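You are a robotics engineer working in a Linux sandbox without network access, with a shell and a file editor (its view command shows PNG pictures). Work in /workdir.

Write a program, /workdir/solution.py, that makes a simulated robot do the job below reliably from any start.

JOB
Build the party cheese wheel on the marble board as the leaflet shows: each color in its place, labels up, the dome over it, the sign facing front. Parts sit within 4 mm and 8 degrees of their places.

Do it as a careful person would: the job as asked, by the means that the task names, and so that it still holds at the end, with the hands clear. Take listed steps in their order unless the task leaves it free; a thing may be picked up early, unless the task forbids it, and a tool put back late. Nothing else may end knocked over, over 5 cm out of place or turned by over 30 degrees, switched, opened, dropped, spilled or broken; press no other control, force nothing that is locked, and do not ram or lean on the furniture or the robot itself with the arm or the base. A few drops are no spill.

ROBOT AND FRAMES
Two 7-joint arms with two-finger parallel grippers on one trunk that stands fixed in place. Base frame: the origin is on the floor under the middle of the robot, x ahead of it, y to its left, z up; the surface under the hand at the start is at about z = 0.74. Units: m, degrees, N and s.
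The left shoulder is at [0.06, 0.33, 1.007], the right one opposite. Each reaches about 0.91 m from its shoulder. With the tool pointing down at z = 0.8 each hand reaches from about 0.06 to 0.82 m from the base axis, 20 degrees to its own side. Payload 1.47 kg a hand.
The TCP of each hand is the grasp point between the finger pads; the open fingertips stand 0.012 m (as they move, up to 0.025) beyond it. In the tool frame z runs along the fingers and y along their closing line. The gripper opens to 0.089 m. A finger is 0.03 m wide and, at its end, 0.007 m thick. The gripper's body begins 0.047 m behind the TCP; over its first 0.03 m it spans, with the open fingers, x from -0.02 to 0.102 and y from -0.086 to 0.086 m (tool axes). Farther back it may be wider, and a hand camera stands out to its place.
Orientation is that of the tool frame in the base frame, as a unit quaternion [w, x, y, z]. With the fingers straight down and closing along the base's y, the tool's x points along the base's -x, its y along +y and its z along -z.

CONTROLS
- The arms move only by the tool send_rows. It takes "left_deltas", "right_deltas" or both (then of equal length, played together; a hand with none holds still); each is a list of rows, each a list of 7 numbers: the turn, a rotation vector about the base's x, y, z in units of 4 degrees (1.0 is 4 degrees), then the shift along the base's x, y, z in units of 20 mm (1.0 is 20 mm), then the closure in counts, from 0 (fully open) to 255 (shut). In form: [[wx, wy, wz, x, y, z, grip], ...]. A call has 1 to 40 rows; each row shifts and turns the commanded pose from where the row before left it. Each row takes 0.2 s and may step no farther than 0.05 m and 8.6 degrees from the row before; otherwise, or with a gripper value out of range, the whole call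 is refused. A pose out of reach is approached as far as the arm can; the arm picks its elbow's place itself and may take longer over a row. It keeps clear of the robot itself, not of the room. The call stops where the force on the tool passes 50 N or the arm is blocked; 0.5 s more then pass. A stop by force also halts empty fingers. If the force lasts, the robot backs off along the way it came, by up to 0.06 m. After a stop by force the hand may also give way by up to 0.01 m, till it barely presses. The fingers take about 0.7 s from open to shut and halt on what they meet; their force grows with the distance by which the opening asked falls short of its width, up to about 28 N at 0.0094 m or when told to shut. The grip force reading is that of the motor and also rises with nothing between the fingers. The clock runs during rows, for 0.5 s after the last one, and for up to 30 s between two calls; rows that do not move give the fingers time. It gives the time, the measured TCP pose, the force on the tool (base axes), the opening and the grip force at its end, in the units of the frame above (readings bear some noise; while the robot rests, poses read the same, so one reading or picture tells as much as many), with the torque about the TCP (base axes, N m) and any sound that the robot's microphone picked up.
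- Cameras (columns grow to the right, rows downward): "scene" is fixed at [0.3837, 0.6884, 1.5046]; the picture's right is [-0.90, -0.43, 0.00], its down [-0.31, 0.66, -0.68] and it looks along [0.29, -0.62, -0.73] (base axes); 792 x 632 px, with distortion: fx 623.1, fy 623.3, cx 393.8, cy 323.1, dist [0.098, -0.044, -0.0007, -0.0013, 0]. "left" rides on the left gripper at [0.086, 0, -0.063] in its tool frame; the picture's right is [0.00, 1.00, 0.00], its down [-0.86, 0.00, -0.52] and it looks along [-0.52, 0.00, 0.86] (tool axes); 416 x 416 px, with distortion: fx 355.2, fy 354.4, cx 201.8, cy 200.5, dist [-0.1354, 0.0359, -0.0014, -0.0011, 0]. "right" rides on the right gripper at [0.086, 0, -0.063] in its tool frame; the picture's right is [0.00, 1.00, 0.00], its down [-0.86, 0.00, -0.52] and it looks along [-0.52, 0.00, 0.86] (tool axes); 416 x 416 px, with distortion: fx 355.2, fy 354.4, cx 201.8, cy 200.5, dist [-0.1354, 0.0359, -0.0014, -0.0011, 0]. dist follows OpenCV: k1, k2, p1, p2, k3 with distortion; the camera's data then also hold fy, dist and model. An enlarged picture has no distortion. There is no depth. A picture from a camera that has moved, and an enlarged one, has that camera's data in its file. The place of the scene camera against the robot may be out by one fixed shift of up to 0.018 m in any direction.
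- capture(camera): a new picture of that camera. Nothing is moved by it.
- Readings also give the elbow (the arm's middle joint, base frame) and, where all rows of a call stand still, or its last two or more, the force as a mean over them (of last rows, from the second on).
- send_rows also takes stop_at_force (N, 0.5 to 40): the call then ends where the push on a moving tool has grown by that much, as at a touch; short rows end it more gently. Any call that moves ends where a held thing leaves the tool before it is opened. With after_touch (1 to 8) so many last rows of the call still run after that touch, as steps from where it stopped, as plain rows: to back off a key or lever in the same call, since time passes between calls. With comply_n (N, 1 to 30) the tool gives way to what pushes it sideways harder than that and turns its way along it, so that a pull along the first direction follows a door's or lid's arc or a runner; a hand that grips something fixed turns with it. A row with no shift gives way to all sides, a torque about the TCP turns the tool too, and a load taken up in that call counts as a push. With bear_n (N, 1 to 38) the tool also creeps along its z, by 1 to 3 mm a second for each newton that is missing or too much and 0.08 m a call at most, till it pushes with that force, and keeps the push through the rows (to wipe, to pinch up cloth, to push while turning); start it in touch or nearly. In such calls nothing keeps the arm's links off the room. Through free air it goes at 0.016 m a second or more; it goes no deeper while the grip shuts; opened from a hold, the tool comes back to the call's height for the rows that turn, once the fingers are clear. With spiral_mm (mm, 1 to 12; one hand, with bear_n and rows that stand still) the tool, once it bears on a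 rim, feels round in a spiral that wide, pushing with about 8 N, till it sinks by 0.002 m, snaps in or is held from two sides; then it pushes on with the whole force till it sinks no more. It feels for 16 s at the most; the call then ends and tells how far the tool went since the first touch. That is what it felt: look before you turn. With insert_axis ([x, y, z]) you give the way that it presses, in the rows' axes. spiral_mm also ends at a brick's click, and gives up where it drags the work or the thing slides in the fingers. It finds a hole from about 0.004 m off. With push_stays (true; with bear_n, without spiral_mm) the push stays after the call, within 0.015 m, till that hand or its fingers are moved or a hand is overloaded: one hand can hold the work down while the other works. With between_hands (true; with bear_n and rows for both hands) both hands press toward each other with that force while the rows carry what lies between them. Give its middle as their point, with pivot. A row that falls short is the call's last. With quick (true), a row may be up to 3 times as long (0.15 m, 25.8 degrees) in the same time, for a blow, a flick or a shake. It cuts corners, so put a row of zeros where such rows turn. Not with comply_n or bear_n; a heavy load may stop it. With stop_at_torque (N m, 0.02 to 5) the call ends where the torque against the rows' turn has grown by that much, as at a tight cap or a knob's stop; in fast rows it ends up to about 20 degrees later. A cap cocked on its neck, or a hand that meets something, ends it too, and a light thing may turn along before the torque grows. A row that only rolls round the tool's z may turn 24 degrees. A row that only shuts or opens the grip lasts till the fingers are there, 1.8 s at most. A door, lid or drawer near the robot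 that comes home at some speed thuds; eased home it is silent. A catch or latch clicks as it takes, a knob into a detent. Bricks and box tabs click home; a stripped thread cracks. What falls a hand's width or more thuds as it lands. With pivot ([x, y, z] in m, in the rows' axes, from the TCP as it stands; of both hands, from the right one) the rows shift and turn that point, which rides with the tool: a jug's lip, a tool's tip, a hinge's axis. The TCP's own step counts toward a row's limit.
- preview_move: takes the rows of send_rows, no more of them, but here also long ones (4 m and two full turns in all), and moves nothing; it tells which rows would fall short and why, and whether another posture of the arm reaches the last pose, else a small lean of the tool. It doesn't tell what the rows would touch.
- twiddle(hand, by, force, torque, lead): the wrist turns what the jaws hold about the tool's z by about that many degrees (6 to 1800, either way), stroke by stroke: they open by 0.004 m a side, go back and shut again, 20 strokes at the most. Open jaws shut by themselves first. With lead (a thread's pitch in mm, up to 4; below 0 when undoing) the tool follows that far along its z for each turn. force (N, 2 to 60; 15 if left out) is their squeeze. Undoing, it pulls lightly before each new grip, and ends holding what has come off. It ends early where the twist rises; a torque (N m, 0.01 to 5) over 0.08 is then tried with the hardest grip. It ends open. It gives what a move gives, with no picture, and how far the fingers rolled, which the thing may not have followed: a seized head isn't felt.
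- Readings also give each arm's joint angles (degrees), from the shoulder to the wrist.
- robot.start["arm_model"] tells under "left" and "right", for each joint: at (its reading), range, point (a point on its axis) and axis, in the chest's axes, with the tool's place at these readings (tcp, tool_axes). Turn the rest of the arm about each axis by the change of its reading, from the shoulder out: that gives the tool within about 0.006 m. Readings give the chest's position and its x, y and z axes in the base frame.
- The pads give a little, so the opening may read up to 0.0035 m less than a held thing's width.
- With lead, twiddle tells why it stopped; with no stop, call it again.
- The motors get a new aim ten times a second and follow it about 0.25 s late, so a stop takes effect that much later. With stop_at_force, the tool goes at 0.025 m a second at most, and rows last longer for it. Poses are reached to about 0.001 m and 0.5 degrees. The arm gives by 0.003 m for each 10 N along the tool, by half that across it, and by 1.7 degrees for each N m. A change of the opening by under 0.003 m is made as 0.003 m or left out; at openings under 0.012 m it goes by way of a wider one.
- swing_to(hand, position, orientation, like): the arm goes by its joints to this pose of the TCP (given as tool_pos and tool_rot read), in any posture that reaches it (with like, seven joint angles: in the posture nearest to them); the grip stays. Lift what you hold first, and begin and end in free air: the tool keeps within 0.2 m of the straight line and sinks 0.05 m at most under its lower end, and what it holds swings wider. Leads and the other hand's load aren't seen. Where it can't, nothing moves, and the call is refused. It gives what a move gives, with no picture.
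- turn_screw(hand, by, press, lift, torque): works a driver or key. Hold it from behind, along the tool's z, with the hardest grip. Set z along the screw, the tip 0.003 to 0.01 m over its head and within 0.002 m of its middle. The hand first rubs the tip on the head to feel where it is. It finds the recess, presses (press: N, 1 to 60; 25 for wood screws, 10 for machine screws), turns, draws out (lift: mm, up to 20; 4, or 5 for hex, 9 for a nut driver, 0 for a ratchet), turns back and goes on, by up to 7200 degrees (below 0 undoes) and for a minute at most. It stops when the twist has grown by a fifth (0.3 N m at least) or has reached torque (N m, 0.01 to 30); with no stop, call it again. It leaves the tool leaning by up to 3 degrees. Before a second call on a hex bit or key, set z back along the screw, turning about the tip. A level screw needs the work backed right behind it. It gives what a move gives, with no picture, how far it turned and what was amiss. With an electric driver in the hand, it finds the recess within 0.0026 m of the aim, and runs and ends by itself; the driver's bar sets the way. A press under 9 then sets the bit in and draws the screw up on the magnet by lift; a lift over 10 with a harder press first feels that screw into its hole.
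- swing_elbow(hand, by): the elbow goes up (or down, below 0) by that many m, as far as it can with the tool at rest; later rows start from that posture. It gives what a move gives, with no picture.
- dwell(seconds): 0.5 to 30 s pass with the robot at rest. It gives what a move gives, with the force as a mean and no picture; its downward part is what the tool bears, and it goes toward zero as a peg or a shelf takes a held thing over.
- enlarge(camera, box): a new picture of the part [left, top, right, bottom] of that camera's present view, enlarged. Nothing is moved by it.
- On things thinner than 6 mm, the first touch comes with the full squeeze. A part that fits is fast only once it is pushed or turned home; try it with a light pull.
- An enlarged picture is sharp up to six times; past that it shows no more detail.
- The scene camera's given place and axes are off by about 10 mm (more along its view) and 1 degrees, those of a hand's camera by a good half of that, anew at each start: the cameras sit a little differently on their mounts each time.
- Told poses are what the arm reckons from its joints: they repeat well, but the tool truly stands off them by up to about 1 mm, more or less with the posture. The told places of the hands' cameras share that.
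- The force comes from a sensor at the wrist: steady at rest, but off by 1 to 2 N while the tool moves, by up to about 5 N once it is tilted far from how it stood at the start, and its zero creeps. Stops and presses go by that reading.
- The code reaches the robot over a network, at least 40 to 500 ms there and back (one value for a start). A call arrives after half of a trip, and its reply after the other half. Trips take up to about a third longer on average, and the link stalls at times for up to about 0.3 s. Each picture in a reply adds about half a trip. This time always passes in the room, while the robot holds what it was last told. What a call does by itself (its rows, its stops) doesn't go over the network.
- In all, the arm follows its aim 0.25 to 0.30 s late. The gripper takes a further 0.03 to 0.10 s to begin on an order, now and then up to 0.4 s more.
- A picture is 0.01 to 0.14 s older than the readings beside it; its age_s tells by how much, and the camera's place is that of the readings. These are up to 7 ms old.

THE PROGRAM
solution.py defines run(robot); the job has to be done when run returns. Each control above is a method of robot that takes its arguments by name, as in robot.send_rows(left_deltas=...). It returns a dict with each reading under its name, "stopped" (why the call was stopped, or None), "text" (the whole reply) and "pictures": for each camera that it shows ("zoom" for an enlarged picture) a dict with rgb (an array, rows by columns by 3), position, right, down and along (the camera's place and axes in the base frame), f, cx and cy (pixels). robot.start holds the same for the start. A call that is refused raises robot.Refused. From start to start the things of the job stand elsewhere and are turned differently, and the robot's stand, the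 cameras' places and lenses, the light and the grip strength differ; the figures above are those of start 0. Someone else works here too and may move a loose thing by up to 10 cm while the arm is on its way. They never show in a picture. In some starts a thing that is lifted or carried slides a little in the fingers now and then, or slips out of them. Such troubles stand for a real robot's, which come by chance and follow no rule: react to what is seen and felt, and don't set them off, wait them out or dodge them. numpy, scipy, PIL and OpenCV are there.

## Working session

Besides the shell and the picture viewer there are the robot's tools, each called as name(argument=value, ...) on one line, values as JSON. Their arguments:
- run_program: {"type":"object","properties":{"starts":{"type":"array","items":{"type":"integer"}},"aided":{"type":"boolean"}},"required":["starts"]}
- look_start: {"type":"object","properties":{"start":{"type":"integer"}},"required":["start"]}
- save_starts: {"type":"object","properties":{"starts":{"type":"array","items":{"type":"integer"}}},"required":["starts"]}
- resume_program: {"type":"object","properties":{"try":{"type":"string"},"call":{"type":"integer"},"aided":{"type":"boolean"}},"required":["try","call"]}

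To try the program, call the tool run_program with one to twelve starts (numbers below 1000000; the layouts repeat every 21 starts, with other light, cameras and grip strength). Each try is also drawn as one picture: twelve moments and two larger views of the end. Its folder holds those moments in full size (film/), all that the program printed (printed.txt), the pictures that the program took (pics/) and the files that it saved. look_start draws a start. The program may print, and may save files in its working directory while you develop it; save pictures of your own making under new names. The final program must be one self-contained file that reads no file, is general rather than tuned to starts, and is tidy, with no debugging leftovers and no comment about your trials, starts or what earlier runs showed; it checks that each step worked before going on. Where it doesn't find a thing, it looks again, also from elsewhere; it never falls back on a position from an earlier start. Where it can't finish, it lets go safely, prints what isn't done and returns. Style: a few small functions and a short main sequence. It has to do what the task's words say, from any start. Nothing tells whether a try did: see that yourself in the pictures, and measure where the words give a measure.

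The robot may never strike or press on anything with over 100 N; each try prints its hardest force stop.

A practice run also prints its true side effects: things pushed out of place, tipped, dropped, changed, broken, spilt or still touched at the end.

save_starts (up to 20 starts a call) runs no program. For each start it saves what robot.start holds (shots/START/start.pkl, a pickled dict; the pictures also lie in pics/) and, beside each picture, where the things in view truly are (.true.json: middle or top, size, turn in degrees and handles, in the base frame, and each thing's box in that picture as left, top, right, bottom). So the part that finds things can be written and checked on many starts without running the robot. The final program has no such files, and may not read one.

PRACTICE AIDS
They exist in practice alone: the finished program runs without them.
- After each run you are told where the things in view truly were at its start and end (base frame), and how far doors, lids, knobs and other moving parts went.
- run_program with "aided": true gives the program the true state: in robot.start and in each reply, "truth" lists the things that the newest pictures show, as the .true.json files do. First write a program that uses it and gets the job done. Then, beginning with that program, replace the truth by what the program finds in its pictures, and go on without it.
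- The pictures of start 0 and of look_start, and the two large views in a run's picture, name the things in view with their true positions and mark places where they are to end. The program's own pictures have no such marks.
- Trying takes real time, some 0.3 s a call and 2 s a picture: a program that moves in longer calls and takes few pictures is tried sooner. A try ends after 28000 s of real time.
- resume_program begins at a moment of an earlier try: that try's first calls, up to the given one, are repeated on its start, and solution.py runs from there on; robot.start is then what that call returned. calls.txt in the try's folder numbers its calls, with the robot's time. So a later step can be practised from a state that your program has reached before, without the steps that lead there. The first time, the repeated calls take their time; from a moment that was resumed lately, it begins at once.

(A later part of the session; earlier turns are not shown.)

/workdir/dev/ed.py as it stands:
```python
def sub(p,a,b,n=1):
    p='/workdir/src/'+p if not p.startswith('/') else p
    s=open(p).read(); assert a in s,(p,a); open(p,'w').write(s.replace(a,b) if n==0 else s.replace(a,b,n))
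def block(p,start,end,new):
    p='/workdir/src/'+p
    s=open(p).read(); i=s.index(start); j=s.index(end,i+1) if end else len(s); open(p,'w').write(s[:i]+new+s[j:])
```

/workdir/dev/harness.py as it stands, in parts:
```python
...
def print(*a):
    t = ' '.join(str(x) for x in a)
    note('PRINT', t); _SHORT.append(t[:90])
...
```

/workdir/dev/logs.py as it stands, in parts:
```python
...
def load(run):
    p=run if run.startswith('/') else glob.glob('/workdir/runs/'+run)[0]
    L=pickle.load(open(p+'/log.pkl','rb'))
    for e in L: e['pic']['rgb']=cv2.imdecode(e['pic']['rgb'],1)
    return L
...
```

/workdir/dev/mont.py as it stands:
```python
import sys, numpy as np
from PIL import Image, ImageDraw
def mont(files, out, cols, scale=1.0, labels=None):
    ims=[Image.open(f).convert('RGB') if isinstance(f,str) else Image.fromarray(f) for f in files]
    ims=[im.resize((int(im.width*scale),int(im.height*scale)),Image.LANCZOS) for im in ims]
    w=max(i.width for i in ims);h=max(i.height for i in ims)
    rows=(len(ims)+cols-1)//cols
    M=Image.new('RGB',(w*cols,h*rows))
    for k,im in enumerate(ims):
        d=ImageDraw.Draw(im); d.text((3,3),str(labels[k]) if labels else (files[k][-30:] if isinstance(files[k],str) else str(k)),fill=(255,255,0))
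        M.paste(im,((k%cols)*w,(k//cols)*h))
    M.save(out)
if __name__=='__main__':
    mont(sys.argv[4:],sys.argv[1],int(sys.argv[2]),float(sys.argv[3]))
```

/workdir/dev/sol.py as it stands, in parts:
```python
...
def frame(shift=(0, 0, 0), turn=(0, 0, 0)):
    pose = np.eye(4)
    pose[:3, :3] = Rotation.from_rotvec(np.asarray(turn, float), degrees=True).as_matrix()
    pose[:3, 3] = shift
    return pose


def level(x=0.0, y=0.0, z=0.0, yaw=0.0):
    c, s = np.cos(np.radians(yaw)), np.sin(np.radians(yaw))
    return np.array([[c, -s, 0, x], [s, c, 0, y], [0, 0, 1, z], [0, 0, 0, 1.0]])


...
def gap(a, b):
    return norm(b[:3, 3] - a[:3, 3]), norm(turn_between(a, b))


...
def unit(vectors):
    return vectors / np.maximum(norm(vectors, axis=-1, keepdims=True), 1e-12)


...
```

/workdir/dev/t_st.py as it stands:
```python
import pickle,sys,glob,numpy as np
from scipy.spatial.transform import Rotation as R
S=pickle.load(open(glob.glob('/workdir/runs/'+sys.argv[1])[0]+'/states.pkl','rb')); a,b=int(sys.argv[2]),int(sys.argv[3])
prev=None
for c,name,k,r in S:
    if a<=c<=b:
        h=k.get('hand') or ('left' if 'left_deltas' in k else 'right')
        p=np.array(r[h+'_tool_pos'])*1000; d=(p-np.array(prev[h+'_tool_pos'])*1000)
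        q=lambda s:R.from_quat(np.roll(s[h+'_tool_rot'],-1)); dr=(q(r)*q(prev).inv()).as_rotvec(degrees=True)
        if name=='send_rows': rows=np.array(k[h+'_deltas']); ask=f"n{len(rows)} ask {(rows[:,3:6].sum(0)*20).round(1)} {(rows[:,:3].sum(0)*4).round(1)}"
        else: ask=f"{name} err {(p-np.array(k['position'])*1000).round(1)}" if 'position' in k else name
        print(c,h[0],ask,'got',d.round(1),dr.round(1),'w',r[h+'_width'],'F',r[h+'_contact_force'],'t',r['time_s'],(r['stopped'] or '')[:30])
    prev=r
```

```bash
cd /workdir; cut -c1-330 runs/013_start0/notes.txt | sed -n '/plan wine/,$p' | head -60; echo; cut -c1-170 runs/013_start3/notes.txt | grep -v ' label ' | sed -n '1,3p;/plan swiss/,$p'
```

```text
[c382 p66] plan wine right 2 11.36 674 0.052 <665.0 -277.9 788.2 yaw -113.5 lean -0/-0> <640.0 -260.0 740.0 yaw 60.0 tilt 0.0>
[c395 p67] locate wine 0.9649 <663.0 -283.0 739.9 yaw 156.5 tilt 0.0>
[c398 p68] locate wine 0.9052 <663.1 -282.6 739.9 yaw 156.4 tilt 0.1>
[c400 p68] gripped wine 0.0516 0.052
[c407 p69] in hand wine 0.8753 [-0.4717, -0.8065, -0.2666] [-0.0997, 0.2447, -0.4759]
[c415 p69] lowered wine 0.104 0 [-0.1, 0.0, 0.5]
[c418 p70] locate wine 0.9618 <641.1 -260.7 739.9 yaw 60.0 tilt 0.0>
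[c418 p70] plan wine right 1 6.88 274 0.052 <636.5 -258.0 796.0 yaw 150.0 lean 45/0> <650.7 58.8 760.0 yaw 89.8 tilt 0.0>
[c420 p70]    truth sign pos [0.657, -0.347, 0.798] -152 -> [0.656, -0.347, 0.798] -148 tilt 1
[c422 p70]    truth sign pos [0.656, -0.347, 0.798] -148 -> [0.658, -0.348, 0.798] -148 tilt 0
[c422 p71] locate wine 0.9512 <641.4 -260.6 739.7 yaw 60.0 tilt 0.1>
[c425 p72] locate wine 0.9562 <641.4 -260.6 739.5 yaw 60.0 tilt 0.2>
[c427 p72] gripped wine 0.0516 0.052
[c434 p73] in hand wine 0.8208 [0.7633, -0.5221, -0.3903] [-0.2739, 0.17, -0.5355]
[c434 p73] base board 0.9259 <650.4 5.9 739.8 yaw -0.1 tilt 0.0>
[c440 p73] lowered wine 1.62 0.002 [0.1, -0.2, -0.3]
[c441 p73]    truth wine che [0.65, 0.059, 0.784] -179 -> [0.65, 0.059, 0.782] -179 tilt 0
[c443 p74] locate wine 0.8319 <651.0 58.5 759.8 yaw 90.8 tilt 1.7>
[c448 p75] locate jar 0.8678 <597.1 -365.6 740.1 yaw 5.7 tilt 0.1>
[c448 p75] jarband -60 [0, 0, 0, 0, 0, 0, 0, 0, 0, 55, 48, 44, 37, 33, 29, 29, 29, 28, 28, 28, 28, 29, 108, 107, 102, 107, 110, 107, 115, 115, 117, 0, 0, 0, 0, 0, 0, 0, 0, 0, 0, 0, 0, 0, 0, 0, 0, 0, 0, 0, 0, 0, 0, 0, 0, 0, 0, 0, 0, 0] [124.69779968261719, 81.61689758300781, 62.5359001159668]
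[c451 p76] locate jar 0.8771 <597.8 -364.9 740.3 yaw -3.9 tilt 0.2>
[c451 p76] jarband 0 [0, 0, 0, 0, 0, 0, 0, 0, 0, 0, 0, 0, 0, 0, 0, 0, 0, 0, 0, 0, 54, 88, 112, 111, 102, 105, 112, 105, 114, 116, 118, 125, 128, 129, 126, 138, 138, 140, 142, 144, 146, 0, 0, 0, 0, 0, 0, 0, 0, 0, 0, 0, 0, 0, 0, 0, 0, 0, 0, 0] [123.0426025390625, 77.38020324707031, 56.59700012207031]
[c454 p77] locate jar 0.8689 <597.2 -365.4 740.2 yaw 11.0 tilt 0.2>
[c454 p77] jarband 60 [0, 0, 0, 0, 0, 0, 0, 0, 0, 0, 0, 0, 0, 0, 0, 0, 0, 0, 0, 0, 0, 0, 0, 0, 0, 0, 0, 0, 0, 0, 114, 119, 119, 118, 120, 125, 126, 130, 131, 137, 142, 142, 148, 147, 125, 35, 38, 41, 46, 53, 60, 0, 0, 0, 0, 0, 0, 0, 0, 0] [121.94400024414062, 74.38680267333984, 50.875099182128906]
[c454 p77] jar label <597.2 -365.4 740.2 yaw -164.0 tilt 0.0>
[c454 p77] plan jar right 1 4.808 310 0.044 <594.0 -368.7 815.7 yaw -134.0 lean 15/0> <650.4 5.9 760.0 yaw 179.9 tilt 0.0>
[c459 p78] locate jar 0.9095 <597.5 -365.7 740.4 yaw -163.9 tilt 0.1>
[c462 p79] locate jar 0.8901 <597.2 -365.6 740.5 yaw -161.0 tilt 0.1>
[c464 p79] gripped jar 0.0432 0.044
[c473 p80] in hand jar 0.8224 [0.8056, 0.1031, -0.2145] [-0.3791, 0.5652, 0.5368]
[c473 p80] base board 0.9066 <650.6 5.6 739.9 yaw -0.1 tilt 0.0>
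[c480 p80] lowered jar 0.5499 0 [-0.3, -0.4, 0.1]
[c483 p81] locate jar 0.8517 <653.3 7.0 761.5 yaw 178.2 tilt 2.4>
[c495 p82] base board 0.9173 <650.2 4.8 740.0 yaw -0.1 tilt 0.0>
[c496 p83] locate swiss 0.8148 <687.5 42.1 760.0 yaw 44.9 tilt 1.5>
[c497 p84] locate pepper 0.8504 <703.0 4.9 760.1 yaw 0.2 tilt 1.7>
[c498 p85] locate cheddar 0.8966 <688.0 -32.6 760.5 yaw -45.0 tilt 1.2>
[c499 p86] locate sage 0.8308 <650.0 -47.7 762.2 yaw -90.1 tilt 1.9>
[c500 p87] locate brie 0.817 <612.4 -32.5 760.3 yaw -134.9 tilt 1.4>
[c501 p88] locate edam 0.8089 <597.1 4.6 760.2 yaw 180.0 tilt 0.9>
[c502 p89] locate smoked 0.9204 <613.2 41.3 760.4 yaw 135.0 tilt 3.0>
[c503 p90] locate wine 0.7806 <649.9 58.5 759.1 yaw 91.0 tilt 0.7>
[c504 p91] locate jar 0.7646 <651.0 7.7 767.2 yaw 174.8 tilt 1.9>
[c508 p92] locate jar 0.5309 <650.6 13.9 767.0 yaw -149.2 tilt 1.9>
[c508 p92] jarband -60 [0, 0, 0, 0, 0, 0, 0, 0, 0, 0, 0, 0, 0, 0, 0, 0, 0, 0, 0, 0, 0, 0, 0, 0, 0, 0, 0, 0, 0, 0, 0, 0, 0, 0, 0, 0, 0, 0, 0, 0, 0, 0, 0, 0, 0, 0, 0, 0, 0, 0, 0, 0, 0, 0, 0, 0, 0, 0, 0, 0] [124.39089965820312, 89.68450164794922, 73.50980377197266]
[c511 p93] locate jar 0.548 <646.3 9.5 767.1 yaw -177.7 tilt 1.9>
[c511 p93] jarband 0 [0, 0, 0, 0, 0, 0, 0, 0, 0, 0, 0, 0, 0, 0, 0, 0, 0, 70, 0, 0, 0, 0, 0, 0, 0, 0, 0, 0, 48, 0, 0, 0, 0, 0, 68, 91, 0, 0, 0, 0, 0, 0, 0, 0, 0, 0, 0, 0, 0, 0, 0, 0, 0, 0, 0, 0, 0, 0, 0, 0] [116.4968032836914, 76.49829864501953, 57.165401458740234]
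[c514 p94] locate jar 0.5129 <645.6 3.1 767.0 yaw 165.9 tilt 1.9>
[c514 p94] jarband 60 [0, 0, 0, 0, 0, 0, 0, 0, 0, 0, 0, 0, 0, 0, 0, 0, 0, 0, 0, 0, 0, 0, 0, 0, 0, 0, 0, 0, 0, 0, 0, 0, 0, 0, 62, 0, 0, 0, 0, 0, 0, 0, 0, 25, 30, 35, 0, 0, 0, 0, 0, 0, 0, 0, 0, 0, 0, 0, 0, 0] [103.35769653320312, 64.03820037841797, 43.03919982910156]
[c514 p94] jar label <645.6 3.1 767.0 yaw 150.0 tilt 0.0>
[c514 p94] plan jar left 1 4.881 404 0.044 <643.3 7.1 842.4 yaw 120.0 lean 15/0> <650.2 4.8 760.0 yaw 179.9 tilt 0.0>
[c519 p95] locate jar 0.6609 <651.4 4.3 766.9 yaw 140.3 tilt 0.1>
[c522 p96] locate jar 0.4491 <654.4 1.4 766.9 yaw 144.3 tilt 0.1>
[c524 p96] PRINT jar: it is no longer where it was
[c601 p108] identified [0.9351, -0.2438, 0.77] 0.08 0.2864 WEDGE <910.2 -225.8 758.7 yaw 91.6 tilt 90.0>
[c614 p110] PRINT Stopped: the jar was not found.
[c619 p110] PRINT Not in place: jar, dome, post, sign
[c619 p110] calls 619 pictures 111 cpu 49

[c35 p5] mount right 5 [-0.0011, 0.0067, -0.0066, -0.1267, -0.128, -0.1343, 0.5996, 0.0045, 0.1069] 0.0953 0.363
[c63 p10] mount left 5 [0.0012, 0.0013, -0.0051, -0.4272, 0.5303, 0.1132, 0.5993, 0.0047, 0.0672] 0.0744 0.2113
[c68 p11] leaflet 0.9375 <810.4 -15.7 740.0 yaw -0.8 tilt 0.1>
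[c119 p32] plan swiss left 1 4.249 24 0.052 <542.9 -160.1 787.6 yaw -166.2 lean 15/0> <637.4 43.0 760.0 yaw 45.1 tilt 0.0>
[c131 p33] locate swiss 0.9656 <547.1 -159.5 740.1 yaw 103.7 tilt 0.0>
[c134 p34] locate swiss 0.9739 <547.3 -159.6 740.0 yaw 103.8 tilt 0.0>
[c138 p34] gripped swiss 0.0516 0.052
[c144 p35] in hand swiss 0.956 [0.2564, 0.9711, 0.1429] [-0.1711, 0.3447, 0.4393]
[c144 p35] base board 0.9481 <599.3 4.1 740.2 yaw 0.1 tilt 0.0>
[c152 p35] lowered swiss -0.2248 0 [0.2, 0.3, 0.2]
[c155 p36] locate swiss 0.9332 <638.4 43.0 760.0 yaw 45.4 tilt 0.6>
[c155 p36] plan pepper right 1 4.436 114 0.052 <416.2 -121.4 785.2 yaw -118.8 lean 15/0> <653.3 4.2 760.0 yaw 0.1 tilt 0.0>
[c168 p37] locate pepper 0.9481 <422.9 -110.9 739.8 yaw -28.7 tilt 0.0>
[c171 p38] locate pepper 0.9466 <423.0 -110.9 739.7 yaw -28.8 tilt 0.1>
[c173 p38] gripped pepper 0.0516 0.052
[c175 p38] STOPPED swing_to stopped (right hand): the held thing left the tool; the commanded pose is now the measured one
[c175 p38] PRINT pepper: the arm was stopped on its way
[c177 p38]    truth pepper c [0.468, -0.086, 0.778] 46 -> [0.441, -0.097, 0.759] 113 tilt 90
[c183 p40] identified [0.4386, -0.0947, 0.77] 0.05072 0.6178 WEDGE <460.8 -90.2 758.7 yaw 22.6 tilt 90.0>
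[c183 p40] PRINT pepper: no grip takes it there
[c183 p40] PRINT pepper: no grip takes it there
[c183 p40] PRINT pepper: no grip takes it there
[c183 p40] PRINT pepper: no grip takes it there
[c183 p40] PRINT pepper: no grip takes it there
[c183 p40] PRINT pepper: no grip takes it there
[c183 p40] PRINT pepper: no grip takes it there
[c183 p40] PRINT Stopped: the pepper could not be placed.
[c188 p40] PRINT Not in place: pepper, cheddar, sage, brie, edam, smoked, wine, jar, dome, post, sign
[c188 p40] calls 188 pictures 41 cpu 28
```

```bash
cd /workdir/dev && python3 t_st.py 013_start3 171 180; python3 t_st.py 013_start0 417 423; python3 - <<'E'
from logs import *
L=load('013_start3'); L0=load('013_start0')
mont([L[38]['pic']['rgb'],L[39]['pic']['rgb'],L[40]['pic']['rgb'],L0[71]['pic']['rgb'],L0[73]['pic']['rgb'],L0[81]['pic']['rgb'],L0[82]['pic']['rgb'],L0[91]['pic']['rgb']],'/tmp/a.png',4)
E
```

```text
172 r n3 ask [0.2 0.1 0.9] [ 0.3 -0.1  0.1] got [-0.2  0.   1.2] [ 0.4 -0.3 -0. ] w 0.064 F [-0.4, 0.2, 0.0] t 272.4 
173 r n1 ask [0. 0. 0.] [0. 0. 0.] got [ 0.6 -0.5  0.2] [0. 0. 0.] w 0.0516 F [-0.6, -0.3, 0.1] t 274.5 
174 r n5 ask [ 0.  0. 30.] [0. 0. 0.] got [ 0.5  0.1 30.2] [0. 0. 0.] w 0.0516 F [-0.4, -0.1, -1.0] t 276.3 
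175 r swing_to err [ 0.5 -0.1  0.5] got [79.1 37.9 17. ] [0.1 0.2 9.8] w 0.0 F [-0.7, 0.0, 1.1] t 278.3 stopped (right hand): the held
176 r n3 ask [0. 0. 0.] [0. 0. 0.] got [-0.4 -0.2  0. ] [0. 0. 0.] w 0.0 F [-0.7, 0.1, 2.5] t 279.8 
177 r n7 ask [ 0.  0. 55.] [0. 0. 0.] got [-0.6 -0.5 54.1] [0. 0. 0.] w 0.0 F [-0.3, -0.1, 0.0] t 282.1 
178 r n1 ask [0. 0. 0.] [0. 0. 0.] got [0.2 0.  0.9] [0. 0. 0.] w 0.0883 F [-0.3, 0.0, -0.1] t 283.7 
179 r swing_to err [-0.2  0.2  0.3] got [-15.6  -3.7  97.2] [  6.9  -4.1 -20.4] w 0.0883 F [-0.3, 0.1, 0.0] t 285.3 
180 r swing_to err [ 0.4 -0.   0.2] got [-14.7  -4.1  96.9] [  5.2  -6.3 -20.3] w 0.0883 F [0.0, -0.1, 0.3] t 287.1 
417 r n7 ask [ 0.  0. 55.] [0. 0. 0.] got [-0.3  0.  54.9] [0. 0. 0.] w 0.0636 F [0.0, -0.4, 0.1] t 615.1 
419 r n1 ask [0. 0. 0.] [0. 0. 0.] got [-0.1  0.1 -0.1] [0. 0. 0.] w 0.0636 F [0.0, -0.2, 0.0] t 618.4 
420 r swing_to err [ 0.1 -0.2 -0.4] got [-8.4  5.5  7.8] [-23.  -39.1   0.1] w 0.0636 F [0.3, -0.4, 0.1] t 620.6 
421 r n2 ask [0. 0. 0.] [0. 0. 0.] got [-0.2  0.4  0.3] [0. 0. 0.] w 0.0636 F [0.3, -0.4, 0.3] t 621.7 
423 r n3 ask [ 0.4 -0.2 -0.1] [0.1 0.1 0.1] got [ 0.  -0.1  0. ] [0. 0. 0.] w 0.0636 F [0.4, -0.5, 0.2] t 623.5 
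```

View /tmp/a.png

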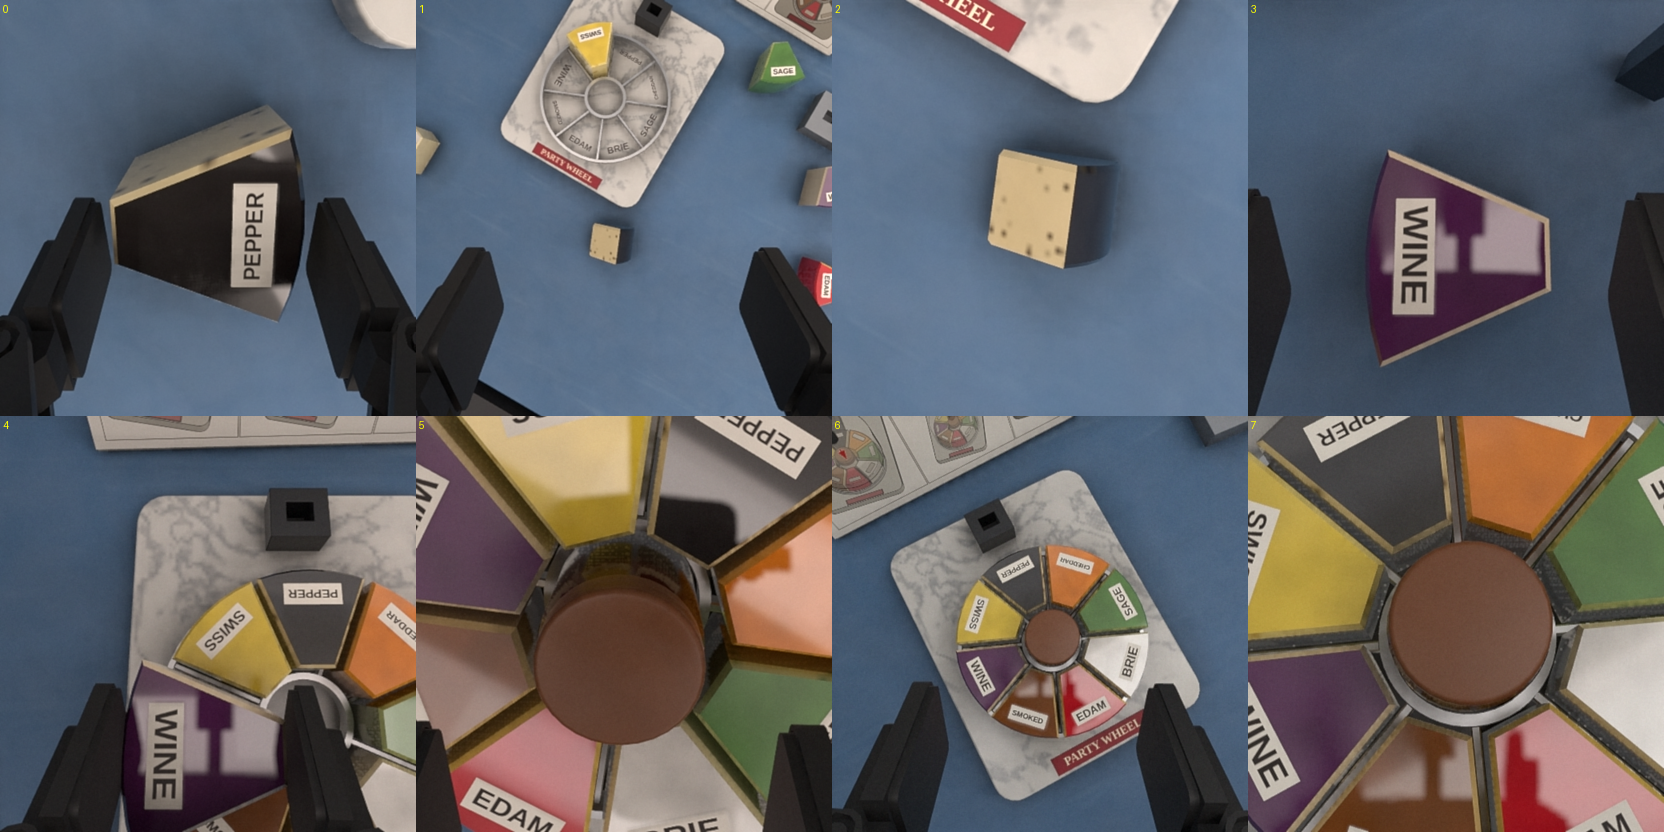

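```bash
cd /workdir/dev && cat > t_fk.py <<'E'
from logs import *
import sys
st=pickle.load(open('/workdir/shots/0/start.pkl','rb')); AM=st['arm_model']
def fk(h,q):
    m=AM[h]; T=np.eye(4)
    for j,a in zip(m['joints'],q):
        p=np.array(j['point']); T=T@level(*p)@frame(turn=np.array(j['axis'])*(a-j['at']))@level(*-p)
    E=np.eye(4); E[:3,3]=m['tcp']; E[:3,:3]=np.array(m['tool_axes']).T
    return level(0,0,1.007)@T@E
if __name__=='__main__':
    print({k:(v if k!='joints' else [j['range'] for j in v]) for k,v in AM['right'].items()})
    S=pickle.load(open(glob.glob('/workdir/runs/'+sys.argv[1])[0]+'/states.pkl','rb')); out=[]
    for (c0,_,_,a),(c,name,k,b) in zip(S,S[1:]):
        if name=='swing_to':
            h=k['hand']; q0,q1=(np.array(s[h+'_joint angles']) for s in(a,b))
            A,B,M=fk(h,q0),fk(h,q1),fk(h,(q0+q1)/2); dev=M[:3,3]-(A+B)[:3,3]/2; d=B[:3,3]-A[:3,3]
            lat=dev-(unit(d)*(dev@unit(d)) if norm(d)>.05 else 0)
            zt=np.degrees(np.arccos(np.clip(A[:3,2]@B[:3,2],-1,1)))
            out.append((norm(lat)*1000,c,norm(d)*1000,gap(A,B)[1],zt,lat[2]*1000,np.abs(q1-q0)[:6].max(),min(A[2,3],B[2,3]),b['time_s']-a['time_s']))
    out=np.array(out); np.set_printoptions(suppress=True,precision=1,linewidth=150)
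    print(len(out),np.percentile(out[:,0],[25,50,75,90,99]),out[:,-1].sum())
    o=out[out[:,7]<.95]; print(o[np.argsort(-o[:,0])][:25]); print(out[out[:,1]==420])
E
python3 t_fk.py 013_start0
```

```text
{'at': [30.25, -5.27, -0.17, 112.38, -0.09, 72.84, -149.97], 'range': [[-175.0, 175.0], [-116.0, 118.0], [-175.0, 175.0], [-3.0, 181.0], [-175.0, 175.0], [-95.0, 178.0], [-175.0, 175.0]], 'point': [[0.06, -0.33, 0.0], [0.06, -0.33, 0.0], [0.0367, -0.3436, 0.2918], [0.082, -0.3174, 0.2966], [0.385, -0.1419, 0.2699], [0.385, -0.1419, 0.2699], [0.4509, -0.1038, 0.1729]], 'axis': [[0.0, 0.0, 1.0], [-0.5037, 0.8639, 0.0], [-0.0794, -0.0463, 0.9958], [-0.5012, 0.8654, 0.0003], [0.827, 0.479, -0.2943], [-0.5016, 0.8651, -0.0013], [0.0013, -0.0007, -1.0]], 'slides': [False, False, False, False, False, False, False], 'tcp': [0.4511, -0.1039, 0.0231], 'tool_axes': [[-1.0, -0.0012, -0.0013], [-0.0012, 1.0, -0.0007], [0.0013, -0.0007, -1.0]]}Traceback (most recent call last):
  File "/workdir/dev/t_fk.py", line 16, in <module>
    A,B,M=fk(h,q0),fk(h,q1),fk(h,(q0+q1)/2); dev=M[:3,3]-(A+B)[:3,3]/2; d=B[:3,3]-A[:3,3]
          ~~^^^^^^
  File "/workdir/dev/t_fk.py", line 6, in fk
    for j,a in zip(m['joints'],q):
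                   ~^^^^^^^^^^
KeyError: 'joints'
```

```bash
cd /workdir/dev && python3 - <<'E'
from ed import *
p='/workdir/dev/t_fk.py'
sub(p,"""    for j,a in zip(m['joints'],q):
        p=np.array(j['point']); T=T@level(*p)@frame(turn=np.array(j['axis'])*(a-j['at']))@level(*-p)""","""    for p,ax,at,a in zip(np.array(m['point']),np.array(m['axis']),m['at'],q):
        T=T@level(*p)@frame(turn=ax*(a-at))@level(*-p)""")
sub(p,"    print({k:(v if k!='joints' else [j['range'] for j in v]) for k,v in AM['right'].items()})\n","")
E
python3 t_fk.py 013_start0
```

```text
253 [  2.6   3.5   4.8   9.3 138.3] 450.9999999999999
[[ 161.5   30.    30.    47.2   21.5 -152.5  114.9    0.9    3.2]
 [ 157.2  449.   113.2   38.8   38.7 -127.1  101.4    0.9    4.1]
 [ 149.8  452.   114.6   38.5   38.4 -108.9  112.4    0.9    3.8]
 [ 127.7  512.   118.5   37.7   37.6 -120.8   82.8    0.9    3.3]
 [ 118.6   25.    45.9   23.2   19.4  -86.9  115.8    0.9    3.5]
 [ 118.2   58.    34.9   54.3   24.8 -109.    90.7    0.9    3.1]
 [ 116.3  509.   110.9   38.8   38.7 -105.6   74.9    0.9    3.3]
 [ 112.3   33.    57.8   29.6   24.1  -44.8  107.8    0.9    3.6]
 [ 109.1   55.    47.3   23.7   19.5  -75.6  111.9    0.9    3.2]
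 [ 107.4   59.    27.3   47.8   22.  -100.5   80.3    0.9    3.3]
 [ 103.2   62.    57.8   29.1   23.9  -43.4   97.5    0.9    3.6]
 [  54.2  516.    68.    38.6   35.4  -52.7   45.2    0.9    2.4]
 [  48.9  420.    12.4   45.4   45.4  -23.6   58.3    0.8    2.2]
 [  16.3  250.    88.6   21.8   10.7    5.8   47.3    0.9    1.8]
 [  15.2  456.    75.1   30.6   28.4  -11.8   29.5    0.9    1.6]
 [  12.2  127.    89.5   33.7   16.9   -1.9   49.7    0.8    1.9]
 [   8.9  138.   119.2   29.4   14.7   -4.1   28.5    0.8    1.9]
 [   8.1  248.   103.8   24.8   12.3   -8.1   50.1    0.9    2.4]
 [   8.1  197.   105.3   19.4    9.9    6.9   33.7    0.8    1.6]
 [   7.9  226.   117.7   19.5   10.4    6.6   33.4    0.9    1.7]
 [   7.7  247.   104.1   24.9   12.3   -7.    37.6    0.9    2.1]
 [   7.3  139.   105.    25.3   12.8   -4.2   25.2    0.8    2.1]
 [   7.3  517.    68.    38.7   29.9   -6.9   44.4    0.9    2.2]
 [   6.3  234.    86.7   26.2   14.2   -2.5   30.6    0.8    1.6]
 [   6.   246.   103.7   24.9   12.7   -0.5   26.6    0.9    1.5]]
[[ 48.9 420.   12.4  45.4  45.4 -23.6  58.3   0.8   2.2]]
```

```bash
cd /workdir/dev && cat > t_q.py <<'E'
import pickle,sys,glob,numpy as np
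np.set_printoptions(suppress=True,precision=0,linewidth=170)
S=pickle.load(open(glob.glob('/workdir/runs/'+sys.argv[1])[0]+'/states.pkl','rb')); sel=eval(sys.argv[2])
for c,name,k,r in S:
    if c in sel and name=='swing_to':
        h=k['hand']; print(c,h[0],np.array(r[h+'_joint angles']),'like',np.array(k['like']),np.array(k['position'])*1000)
E
python3 t_q.py 013_start0 "[*range(22,36),*range(405,421),*range(444,458)]"
```

```text
24 r [ -23.   17.   41.  114.   48.   41. -126.] like [ 10.  15.   0. 118.   0.  27. -95.] [592. -75. 955.]
25 r [-57.  46.  68. 133. -68.  -8. -26.] like [ 15.  10.   0. 141.   0. -20. -86.] [563. -86. 921.]
30 r [114.  45. -68. 133.  67. -10.  25.] like [ 43.  10.   0. 141.   0. -20.  86.] [533. -32. 921.]
33 r [ 77.  19. -37. 108. -40.  46. 123.] like [ 48.  17.   0. 111.   0.  37.  97.] [564.  -9. 963.]
34 r [ 59.  30. -21.  78. -23.  72. 123.] like [ 46.  29.   0.  79.   0.  72. 110.] [589.  10. 998.]
405 r [ 7. 33. -1. 98.  0. 48. 36.] like [ 7. 33.  0. 98.  0. 49. 37.] [ 644. -262.  808.]
420 r [ 65.  33. -59. 126. -53.   6. 100.] like [ 18.  21.   0. 130.   0.  -5.  58.] [ 636. -258.  851.]
444 r [ 85.  33. -56. 118. -55.  18. 101.] like [ 41.  24.   0. 123.   0.  -0.  61.] [601. -50. 881.]
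445 r [100.  29. -70. 132. -64.  30. 112.] like [ 40.  15.   0. 137.   0.   3.  67.] [ 557. -158.  890.]
446 r [103.  19. -73. 139. -71.  48. 118.] like [ 37.  11.   0. 146.   0.  12.  69.] [ 519. -253.  898.]
449 r [  2.  -2.  -5. 174.   0. -51.  -1.] like [ -4.  -3.   0. 174.   0. -51.   0.] [ 476. -358.  913.]
452 r [ -66.    7.   26.  138.   81.   61. -122.] like [-44.  11.   0. 146.   0.  11. -69.] [ 506. -466.  898.]
456 r [-51.   8.  32. 130.  51.  39. -94.] like [-26.   8.   0. 134.   0.  26. -59.] [ 555. -412.  883.]
457 r [-21.  14.  14. 119.  14.  39. -64.] like [-10.  14.   0. 120.   0.  38. -54.] [ 594. -369.  871.]
```

```bash
cd /workdir && cat dev/base.py | head -50; cat dev/e1.py; for r in 003 004 005; do echo $r; grep -i -m14 "joint\|\[.*\].*\[" runs/${r}_start3/printed.txt | cut -c1-220; done
```

```text
import numpy as np, cv2, pickle, time
from scipy.spatial.transform import Rotation as Rot
def q2R(q): return Rot.from_quat([q[1],q[2],q[3],q[0]]).as_matrix()
def R2q(R):
    x,y,z,w=Rot.from_matrix(R).as_quat(); return [float(w),float(x),float(y),float(z)]
def rv(v): return Rot.from_rotvec(v).as_matrix()
def Rz(d): return rv([0,0,np.radians(d)])
def Ry(d): return rv([0,np.radians(d),0])
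def Rx(d): return rv([np.radians(d),0,0])
DOWN=np.diag([-1.,1,-1])
CAM=np.array([[0,1,0],[-0.8552,0,-0.5183],[-0.5183,0,0.8552]]).T
CAMP=np.array([0.086,0,-0.063])
class B:
    def __init__(s,robot):
        s.r=robot; s.st=robot.start; s.grip={'left':0,'right':0}; s.log=[]
    def pose(s,h): return np.array(s.st[h+'_tool_pos']),q2R(s.st[h+'_tool_rot'])
    def rows(s,h,p,R,step=0.04,turn=7.,w=None):
        p0,R0=s.pose(h)
        if w is None: w=Rot.from_matrix(R@R0.T).as_rotvec()
        d=np.array(p)-p0
        n=int(max(1,np.ceil(np.linalg.norm(d)/step),np.ceil(np.degrees(np.linalg.norm(w))/turn)))
        return [list(np.degrees(w)/4/n)+list(d/0.02/n)+[s.grip[h]]]*n
    def send(s,h,rows,**k):
        for i in range(0,len(rows),40):
            s.st=s.r.send_rows(**{h+'_deltas':[[float(x) for x in r] for r in rows[i:i+40]]},**k)
            if s.st['stopped']: print('STOP',s.st['stopped']); break
        return s.st
    def move(s,h,p,R,step=0.04,turn=7.,fix=True,w=None,**k):
        s.send(h,s.rows(h,p,R,step,turn,w),**k)
        p1,R1=s.pose(h)
        e=(p1-p)*1000; a=np.degrees(Rot.from_matrix(R1@R.T).as_rotvec())
        print(h,'at',np.round(p,3),'err',e.round(1),a.round(2),s.st[h+'_joint angles'],s.st['time_s'])
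    def shot(s,h,box=None,tag=''):
        r=s.r.enlarge(camera=h,box=[int(b) for b in box]) if box is not None else s.r.capture(camera=h)
        p=r['pictures']['zoom' if box is not None else h]
        s.log.append(dict(hand=h,tag=tag,pic=p,box=box,pose=s.pose(h) if h!='scene' else None,truth=r.get('truth'),q=s.st.get(h+'_joint angles')))
        return p
    def save(s,n='log.pkl'): pickle.dump(s.log,open(n,'wb'))
def camlook(target,dist,yaw,lean):
    """tool pose whose camera looks at target; tool yaw about z, lean outward about tool y"""
    R=Rz(yaw)@DOWN@Ry(lean)
    c=np.array(target)-dist*(R@CAM[:,2])
    return c-R@CAMP,R
def run(robot):
    b=B(robot)
    c=np.array([0.618,0.005,0.76])
    b.move('left',[0.35,0.45,1.08],DOWN)
    h='right'
    for yaw,lean,dist in [(0,0,.33),(-45,0,.33),(-90,0,.33),(-135,15,.33),(-180,31.2,.33),(-180,31.2,.25),(-225,15,.33),(-270,0,.33)]:
        p,R=camlook(c,dist,yaw,lean)
        b.move(h,p,R)
        b.shot(h); b.shot(h,[0,0,416,416]); b.shot(h,[104,104,312,312])
        if yaw==-180 and dist<.3:
            for i in range(3):
                for j in range(3): b.shot(h,[138*i,138*j,138*i+139,138*j+139],'tile')
    b.save()
003
{'position': array([ 0.2402, -0.7718,  1.4227]), 'right': array([ 0.8374, -0.5466,  0.    ]), 'down': array([-0.3129, -0.4793, -0.82  ]), 'along': array([ 0.4482,  0.6867, -0.5723]), 'f': 1479.5, 'cx': 71.0, 'cy': 479.2,
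{'position': array([ 0.2402, -0.7718,  1.4227]), 'right': array([ 0.8374, -0.5466,  0.    ]), 'down': array([-0.3129, -0.4793, -0.82  ]), 'along': array([ 0.4482,  0.6867, -0.5723]), 'f': 2638.7, 'cx': 56.5, 'cy': 854.7,
{'position': array([ 0.2402, -0.7718,  1.4227]), 'right': array([ 0.8374, -0.5466,  0.    ]), 'down': array([-0.3129, -0.4793, -0.82  ]), 'along': array([ 0.4482,  0.6867, -0.5723]), 'f': 2628.0, 'cx': -428.4, 'cy': 642.
{'position': array([ 0.2402, -0.7718,  1.4227]), 'right': array([ 0.8374, -0.5466,  0.    ]), 'down': array([-0.3129, -0.4793, -0.82  ]), 'along': array([ 0.4482,  0.6867, -0.5723]), 'f': 2617.4, 'cx': 163.9, 'cy': 502.1
{'position': array([ 0.2402, -0.7718,  1.4227]), 'right': array([ 0.8374, -0.5466,  0.    ]), 'down': array([-0.3129, -0.4793, -0.82  ]), 'along': array([ 0.4482,  0.6867, -0.5723]), 'f': 2613.8, 'cx': -252.9, 'cy': 326.
{'position': array([ 0.2402, -0.7718,  1.4227]), 'right': array([ 0.8374, -0.5466,  0.    ]), 'down': array([-0.3129, -0.4793, -0.82  ]), 'along': array([ 0.4482,  0.6867, -0.5723]), 'f': 2367.8, 'cx': 644.6, 'cy': 214.7
{'position': array([ 0.2402, -0.7718,  1.4227]), 'right': array([ 0.8374, -0.5466,  0.    ]), 'down': array([-0.3129, -0.4793, -0.82  ]), 'along': array([ 0.4482,  0.6867, -0.5723]), 'f': 2483.3, 'cx': -153.8, 'cy': -121
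{'position': array([ 0.2402, -0.7718,  1.4227]), 'right': array([ 0.8374, -0.5466,  0.    ]), 'down': array([-0.3129, -0.4793, -0.82  ]), 'along': array([ 0.4482,  0.6867, -0.5723]), 'f': 3660.6, 'cx': -486.9, 'cy': -715
{'position': array([ 0.2402, -0.7718,  1.4227]), 'right': array([ 0.8374, -0.5466,  0.    ]), 'down': array([-0.3129, -0.4793, -0.82  ]), 'along': array([ 0.4482,  0.6867, -0.5723]), 'f': 3933.1, 'cx': 1021.0, 'cy': 859.
{'position': array([ 0.2402, -0.7718,  1.4227]), 'right': array([ 0.8374, -0.5466,  0.    ]), 'down': array([-0.3129, -0.4793, -0.82  ]), 'along': array([ 0.4482,  0.6867, -0.5723]), 'f': 4796.2, 'cx': 227.4, 'cy': -1072
{'position': array([ 0.3372, -0.1876,  1.1103]), 'right': array([7.e-04, 1.e+00, 3.e-04]), 'down': array([ 8.562e-01, -7.000e-04,  5.167e-01]), 'along': array([ 5.167e-01, -1.000e-04, -8.562e-01]), 'f': 629.8, 'cx': 3.0,
left_joint angles: [53.1, -24.7, -27.2, 117.5, -11.1, 84.9, -151.0]
right_joint angles: [82.5, -28.9, -47.8, 117.3, -21.2, 83.5, -139.0]
right joints allow a turn about the tool's z of: [330.0, -80.0]
004
left at [0.35 0.45 1.08] err [ 0.4 -0.7  0. ] [0. 0. 0.] [48.6, -53.1, -42.4, 124.9, -33.0, 98.1, -165.2] 3.0
right at [0.533 0.005 0.979] err [ 1.3 -0.6 -0.4] [-0.23  0.   -0.11] [76.5, 31.6, -55.0, 86.1, 26.0, 76.1, -160.7] 5.5
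right at [ 0.558 -0.055  0.979] err [-2.   2.3  1.7] [ 0.15 -0.06  0.18] [-21.4, 35.6, 68.3, 89.2, -33.4, 78.0, -175.0] 9.3
right at [ 0.618 -0.08   0.979] err [-40.   15.9   0.5] [  0.41   0.25 -29.59] [-19.2, 81.3, 114.4, 80.8, -84.2, 115.0, -175.5] 12.3
right at [ 0.636 -0.013  0.994] err [-57.8 -51.  -15.1] [ 16.11   2.5  -74.16] [-19.1, 81.1, 114.2, 80.7, -84.1, 114.9, -175.6] 14.9
right at [0.577 0.005 0.992] err [  0.7 -68.8 -13.4] [  32.41   19.31 -116.06] [-16.2, 86.9, 121.0, 80.8, -91.6, 121.0, -175.4] 17.4
right at [0.577 0.005 0.912] err [  1.  -69.2  66.6] [  32.3    19.28 -116.2 ] [-16.2, 86.8, 121.0, 80.7, -91.5, 121.0, -175.3] 20.0
right at [0.636 0.023 0.994] err [-57.8 -87.2 -15.6] [  12.8    17.66 -163.32] [-16.2, 86.8, 121.0, 80.7, -91.5, 121.0, -175.3] 26.9
right at [0.618 0.09  0.979] err [ -5.  -15.5  -0.7] [ 0.16  0.16 13.65] [26.5, 73.1, 110.4, 19.5, -103.3, 112.7, -57.2] 33.7
left_joint angles: [48.6, -53.1, -42.3, 125.0, -32.9, 98.1, -165.2]
right_joint angles: [26.5, 73.1, 110.4, 19.5, -103.3, 112.7, -57.2]
right joints allow a turn about the tool's z of: [230.0, -120.0]
chest axes: [[1.0, 0.0, 0.0], [0.0, 1.0, 0.0], [0.0, 0.0, 1.0]]
005
left at [0.35 0.45 1.08] err [ 0.4 -0.7  0. ] [0. 0. 0.] [48.6, -53.1, -42.4, 124.9, -33.0, 98.1, -165.2] 3.0
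right at [0.533 0.005 0.979] err [ 0.  -0.2  0.7] [-0.11  0.   -0.11] [76.7, 31.2, -54.9, 86.4, 25.8, 75.9, -160.6] 5.9
right at [0.558 0.065 0.979] err [ 0.6 -1.1 -0.5] [ 0.15  0.06 -0.03] [70.2, 45.9, -56.6, 65.8, 37.2, 85.6, -114.5] 9.6
right at [0.618 0.09  0.979] err [-10.3  -5.1  -0.1] [-0.08 -0.24  6.97] [45.6, 64.3, -50.0, 21.0, 44.6, 101.1, -67.6] 13.4
right at [0.636 0.023 0.994] err [-0.1  0.1  0.1] [ 0.11 -0.27  0.09] [69.4, 44.5, -62.6, 74.8, 48.1, 70.4, -37.5] 17.3
right at [0.577 0.005 0.992] err [-0.6  1.6 -1.1] [-0.22  0.24 -0.06] [105.9, 51.4, -87.3, 105.7, 49.0, 47.5, 7.0] 21.8
right at [0.577 0.005 0.912] err [ 0.3 -0.8 -0.8] [-0.11  0.1  -0.03] [103.2, 54.4, -78.2, 110.6, 56.3, 37.9, 3.9] 24.5
right at [ 0.636 -0.013  0.994] err [ 0.2 -0.   1.6] [-0.07 -0.14  0.05] [69.9, 58.9, -78.0, 61.4, 44.9, 86.5, 55.1] 32.9
right at [ 0.618 -0.08   0.979] err [-0.4  0.3 -0.1] [ 0.   -0.16 -0.  ] [68.6, 56.0, -82.0, 73.5, 55.2, 92.7, 86.7] 36.6
```

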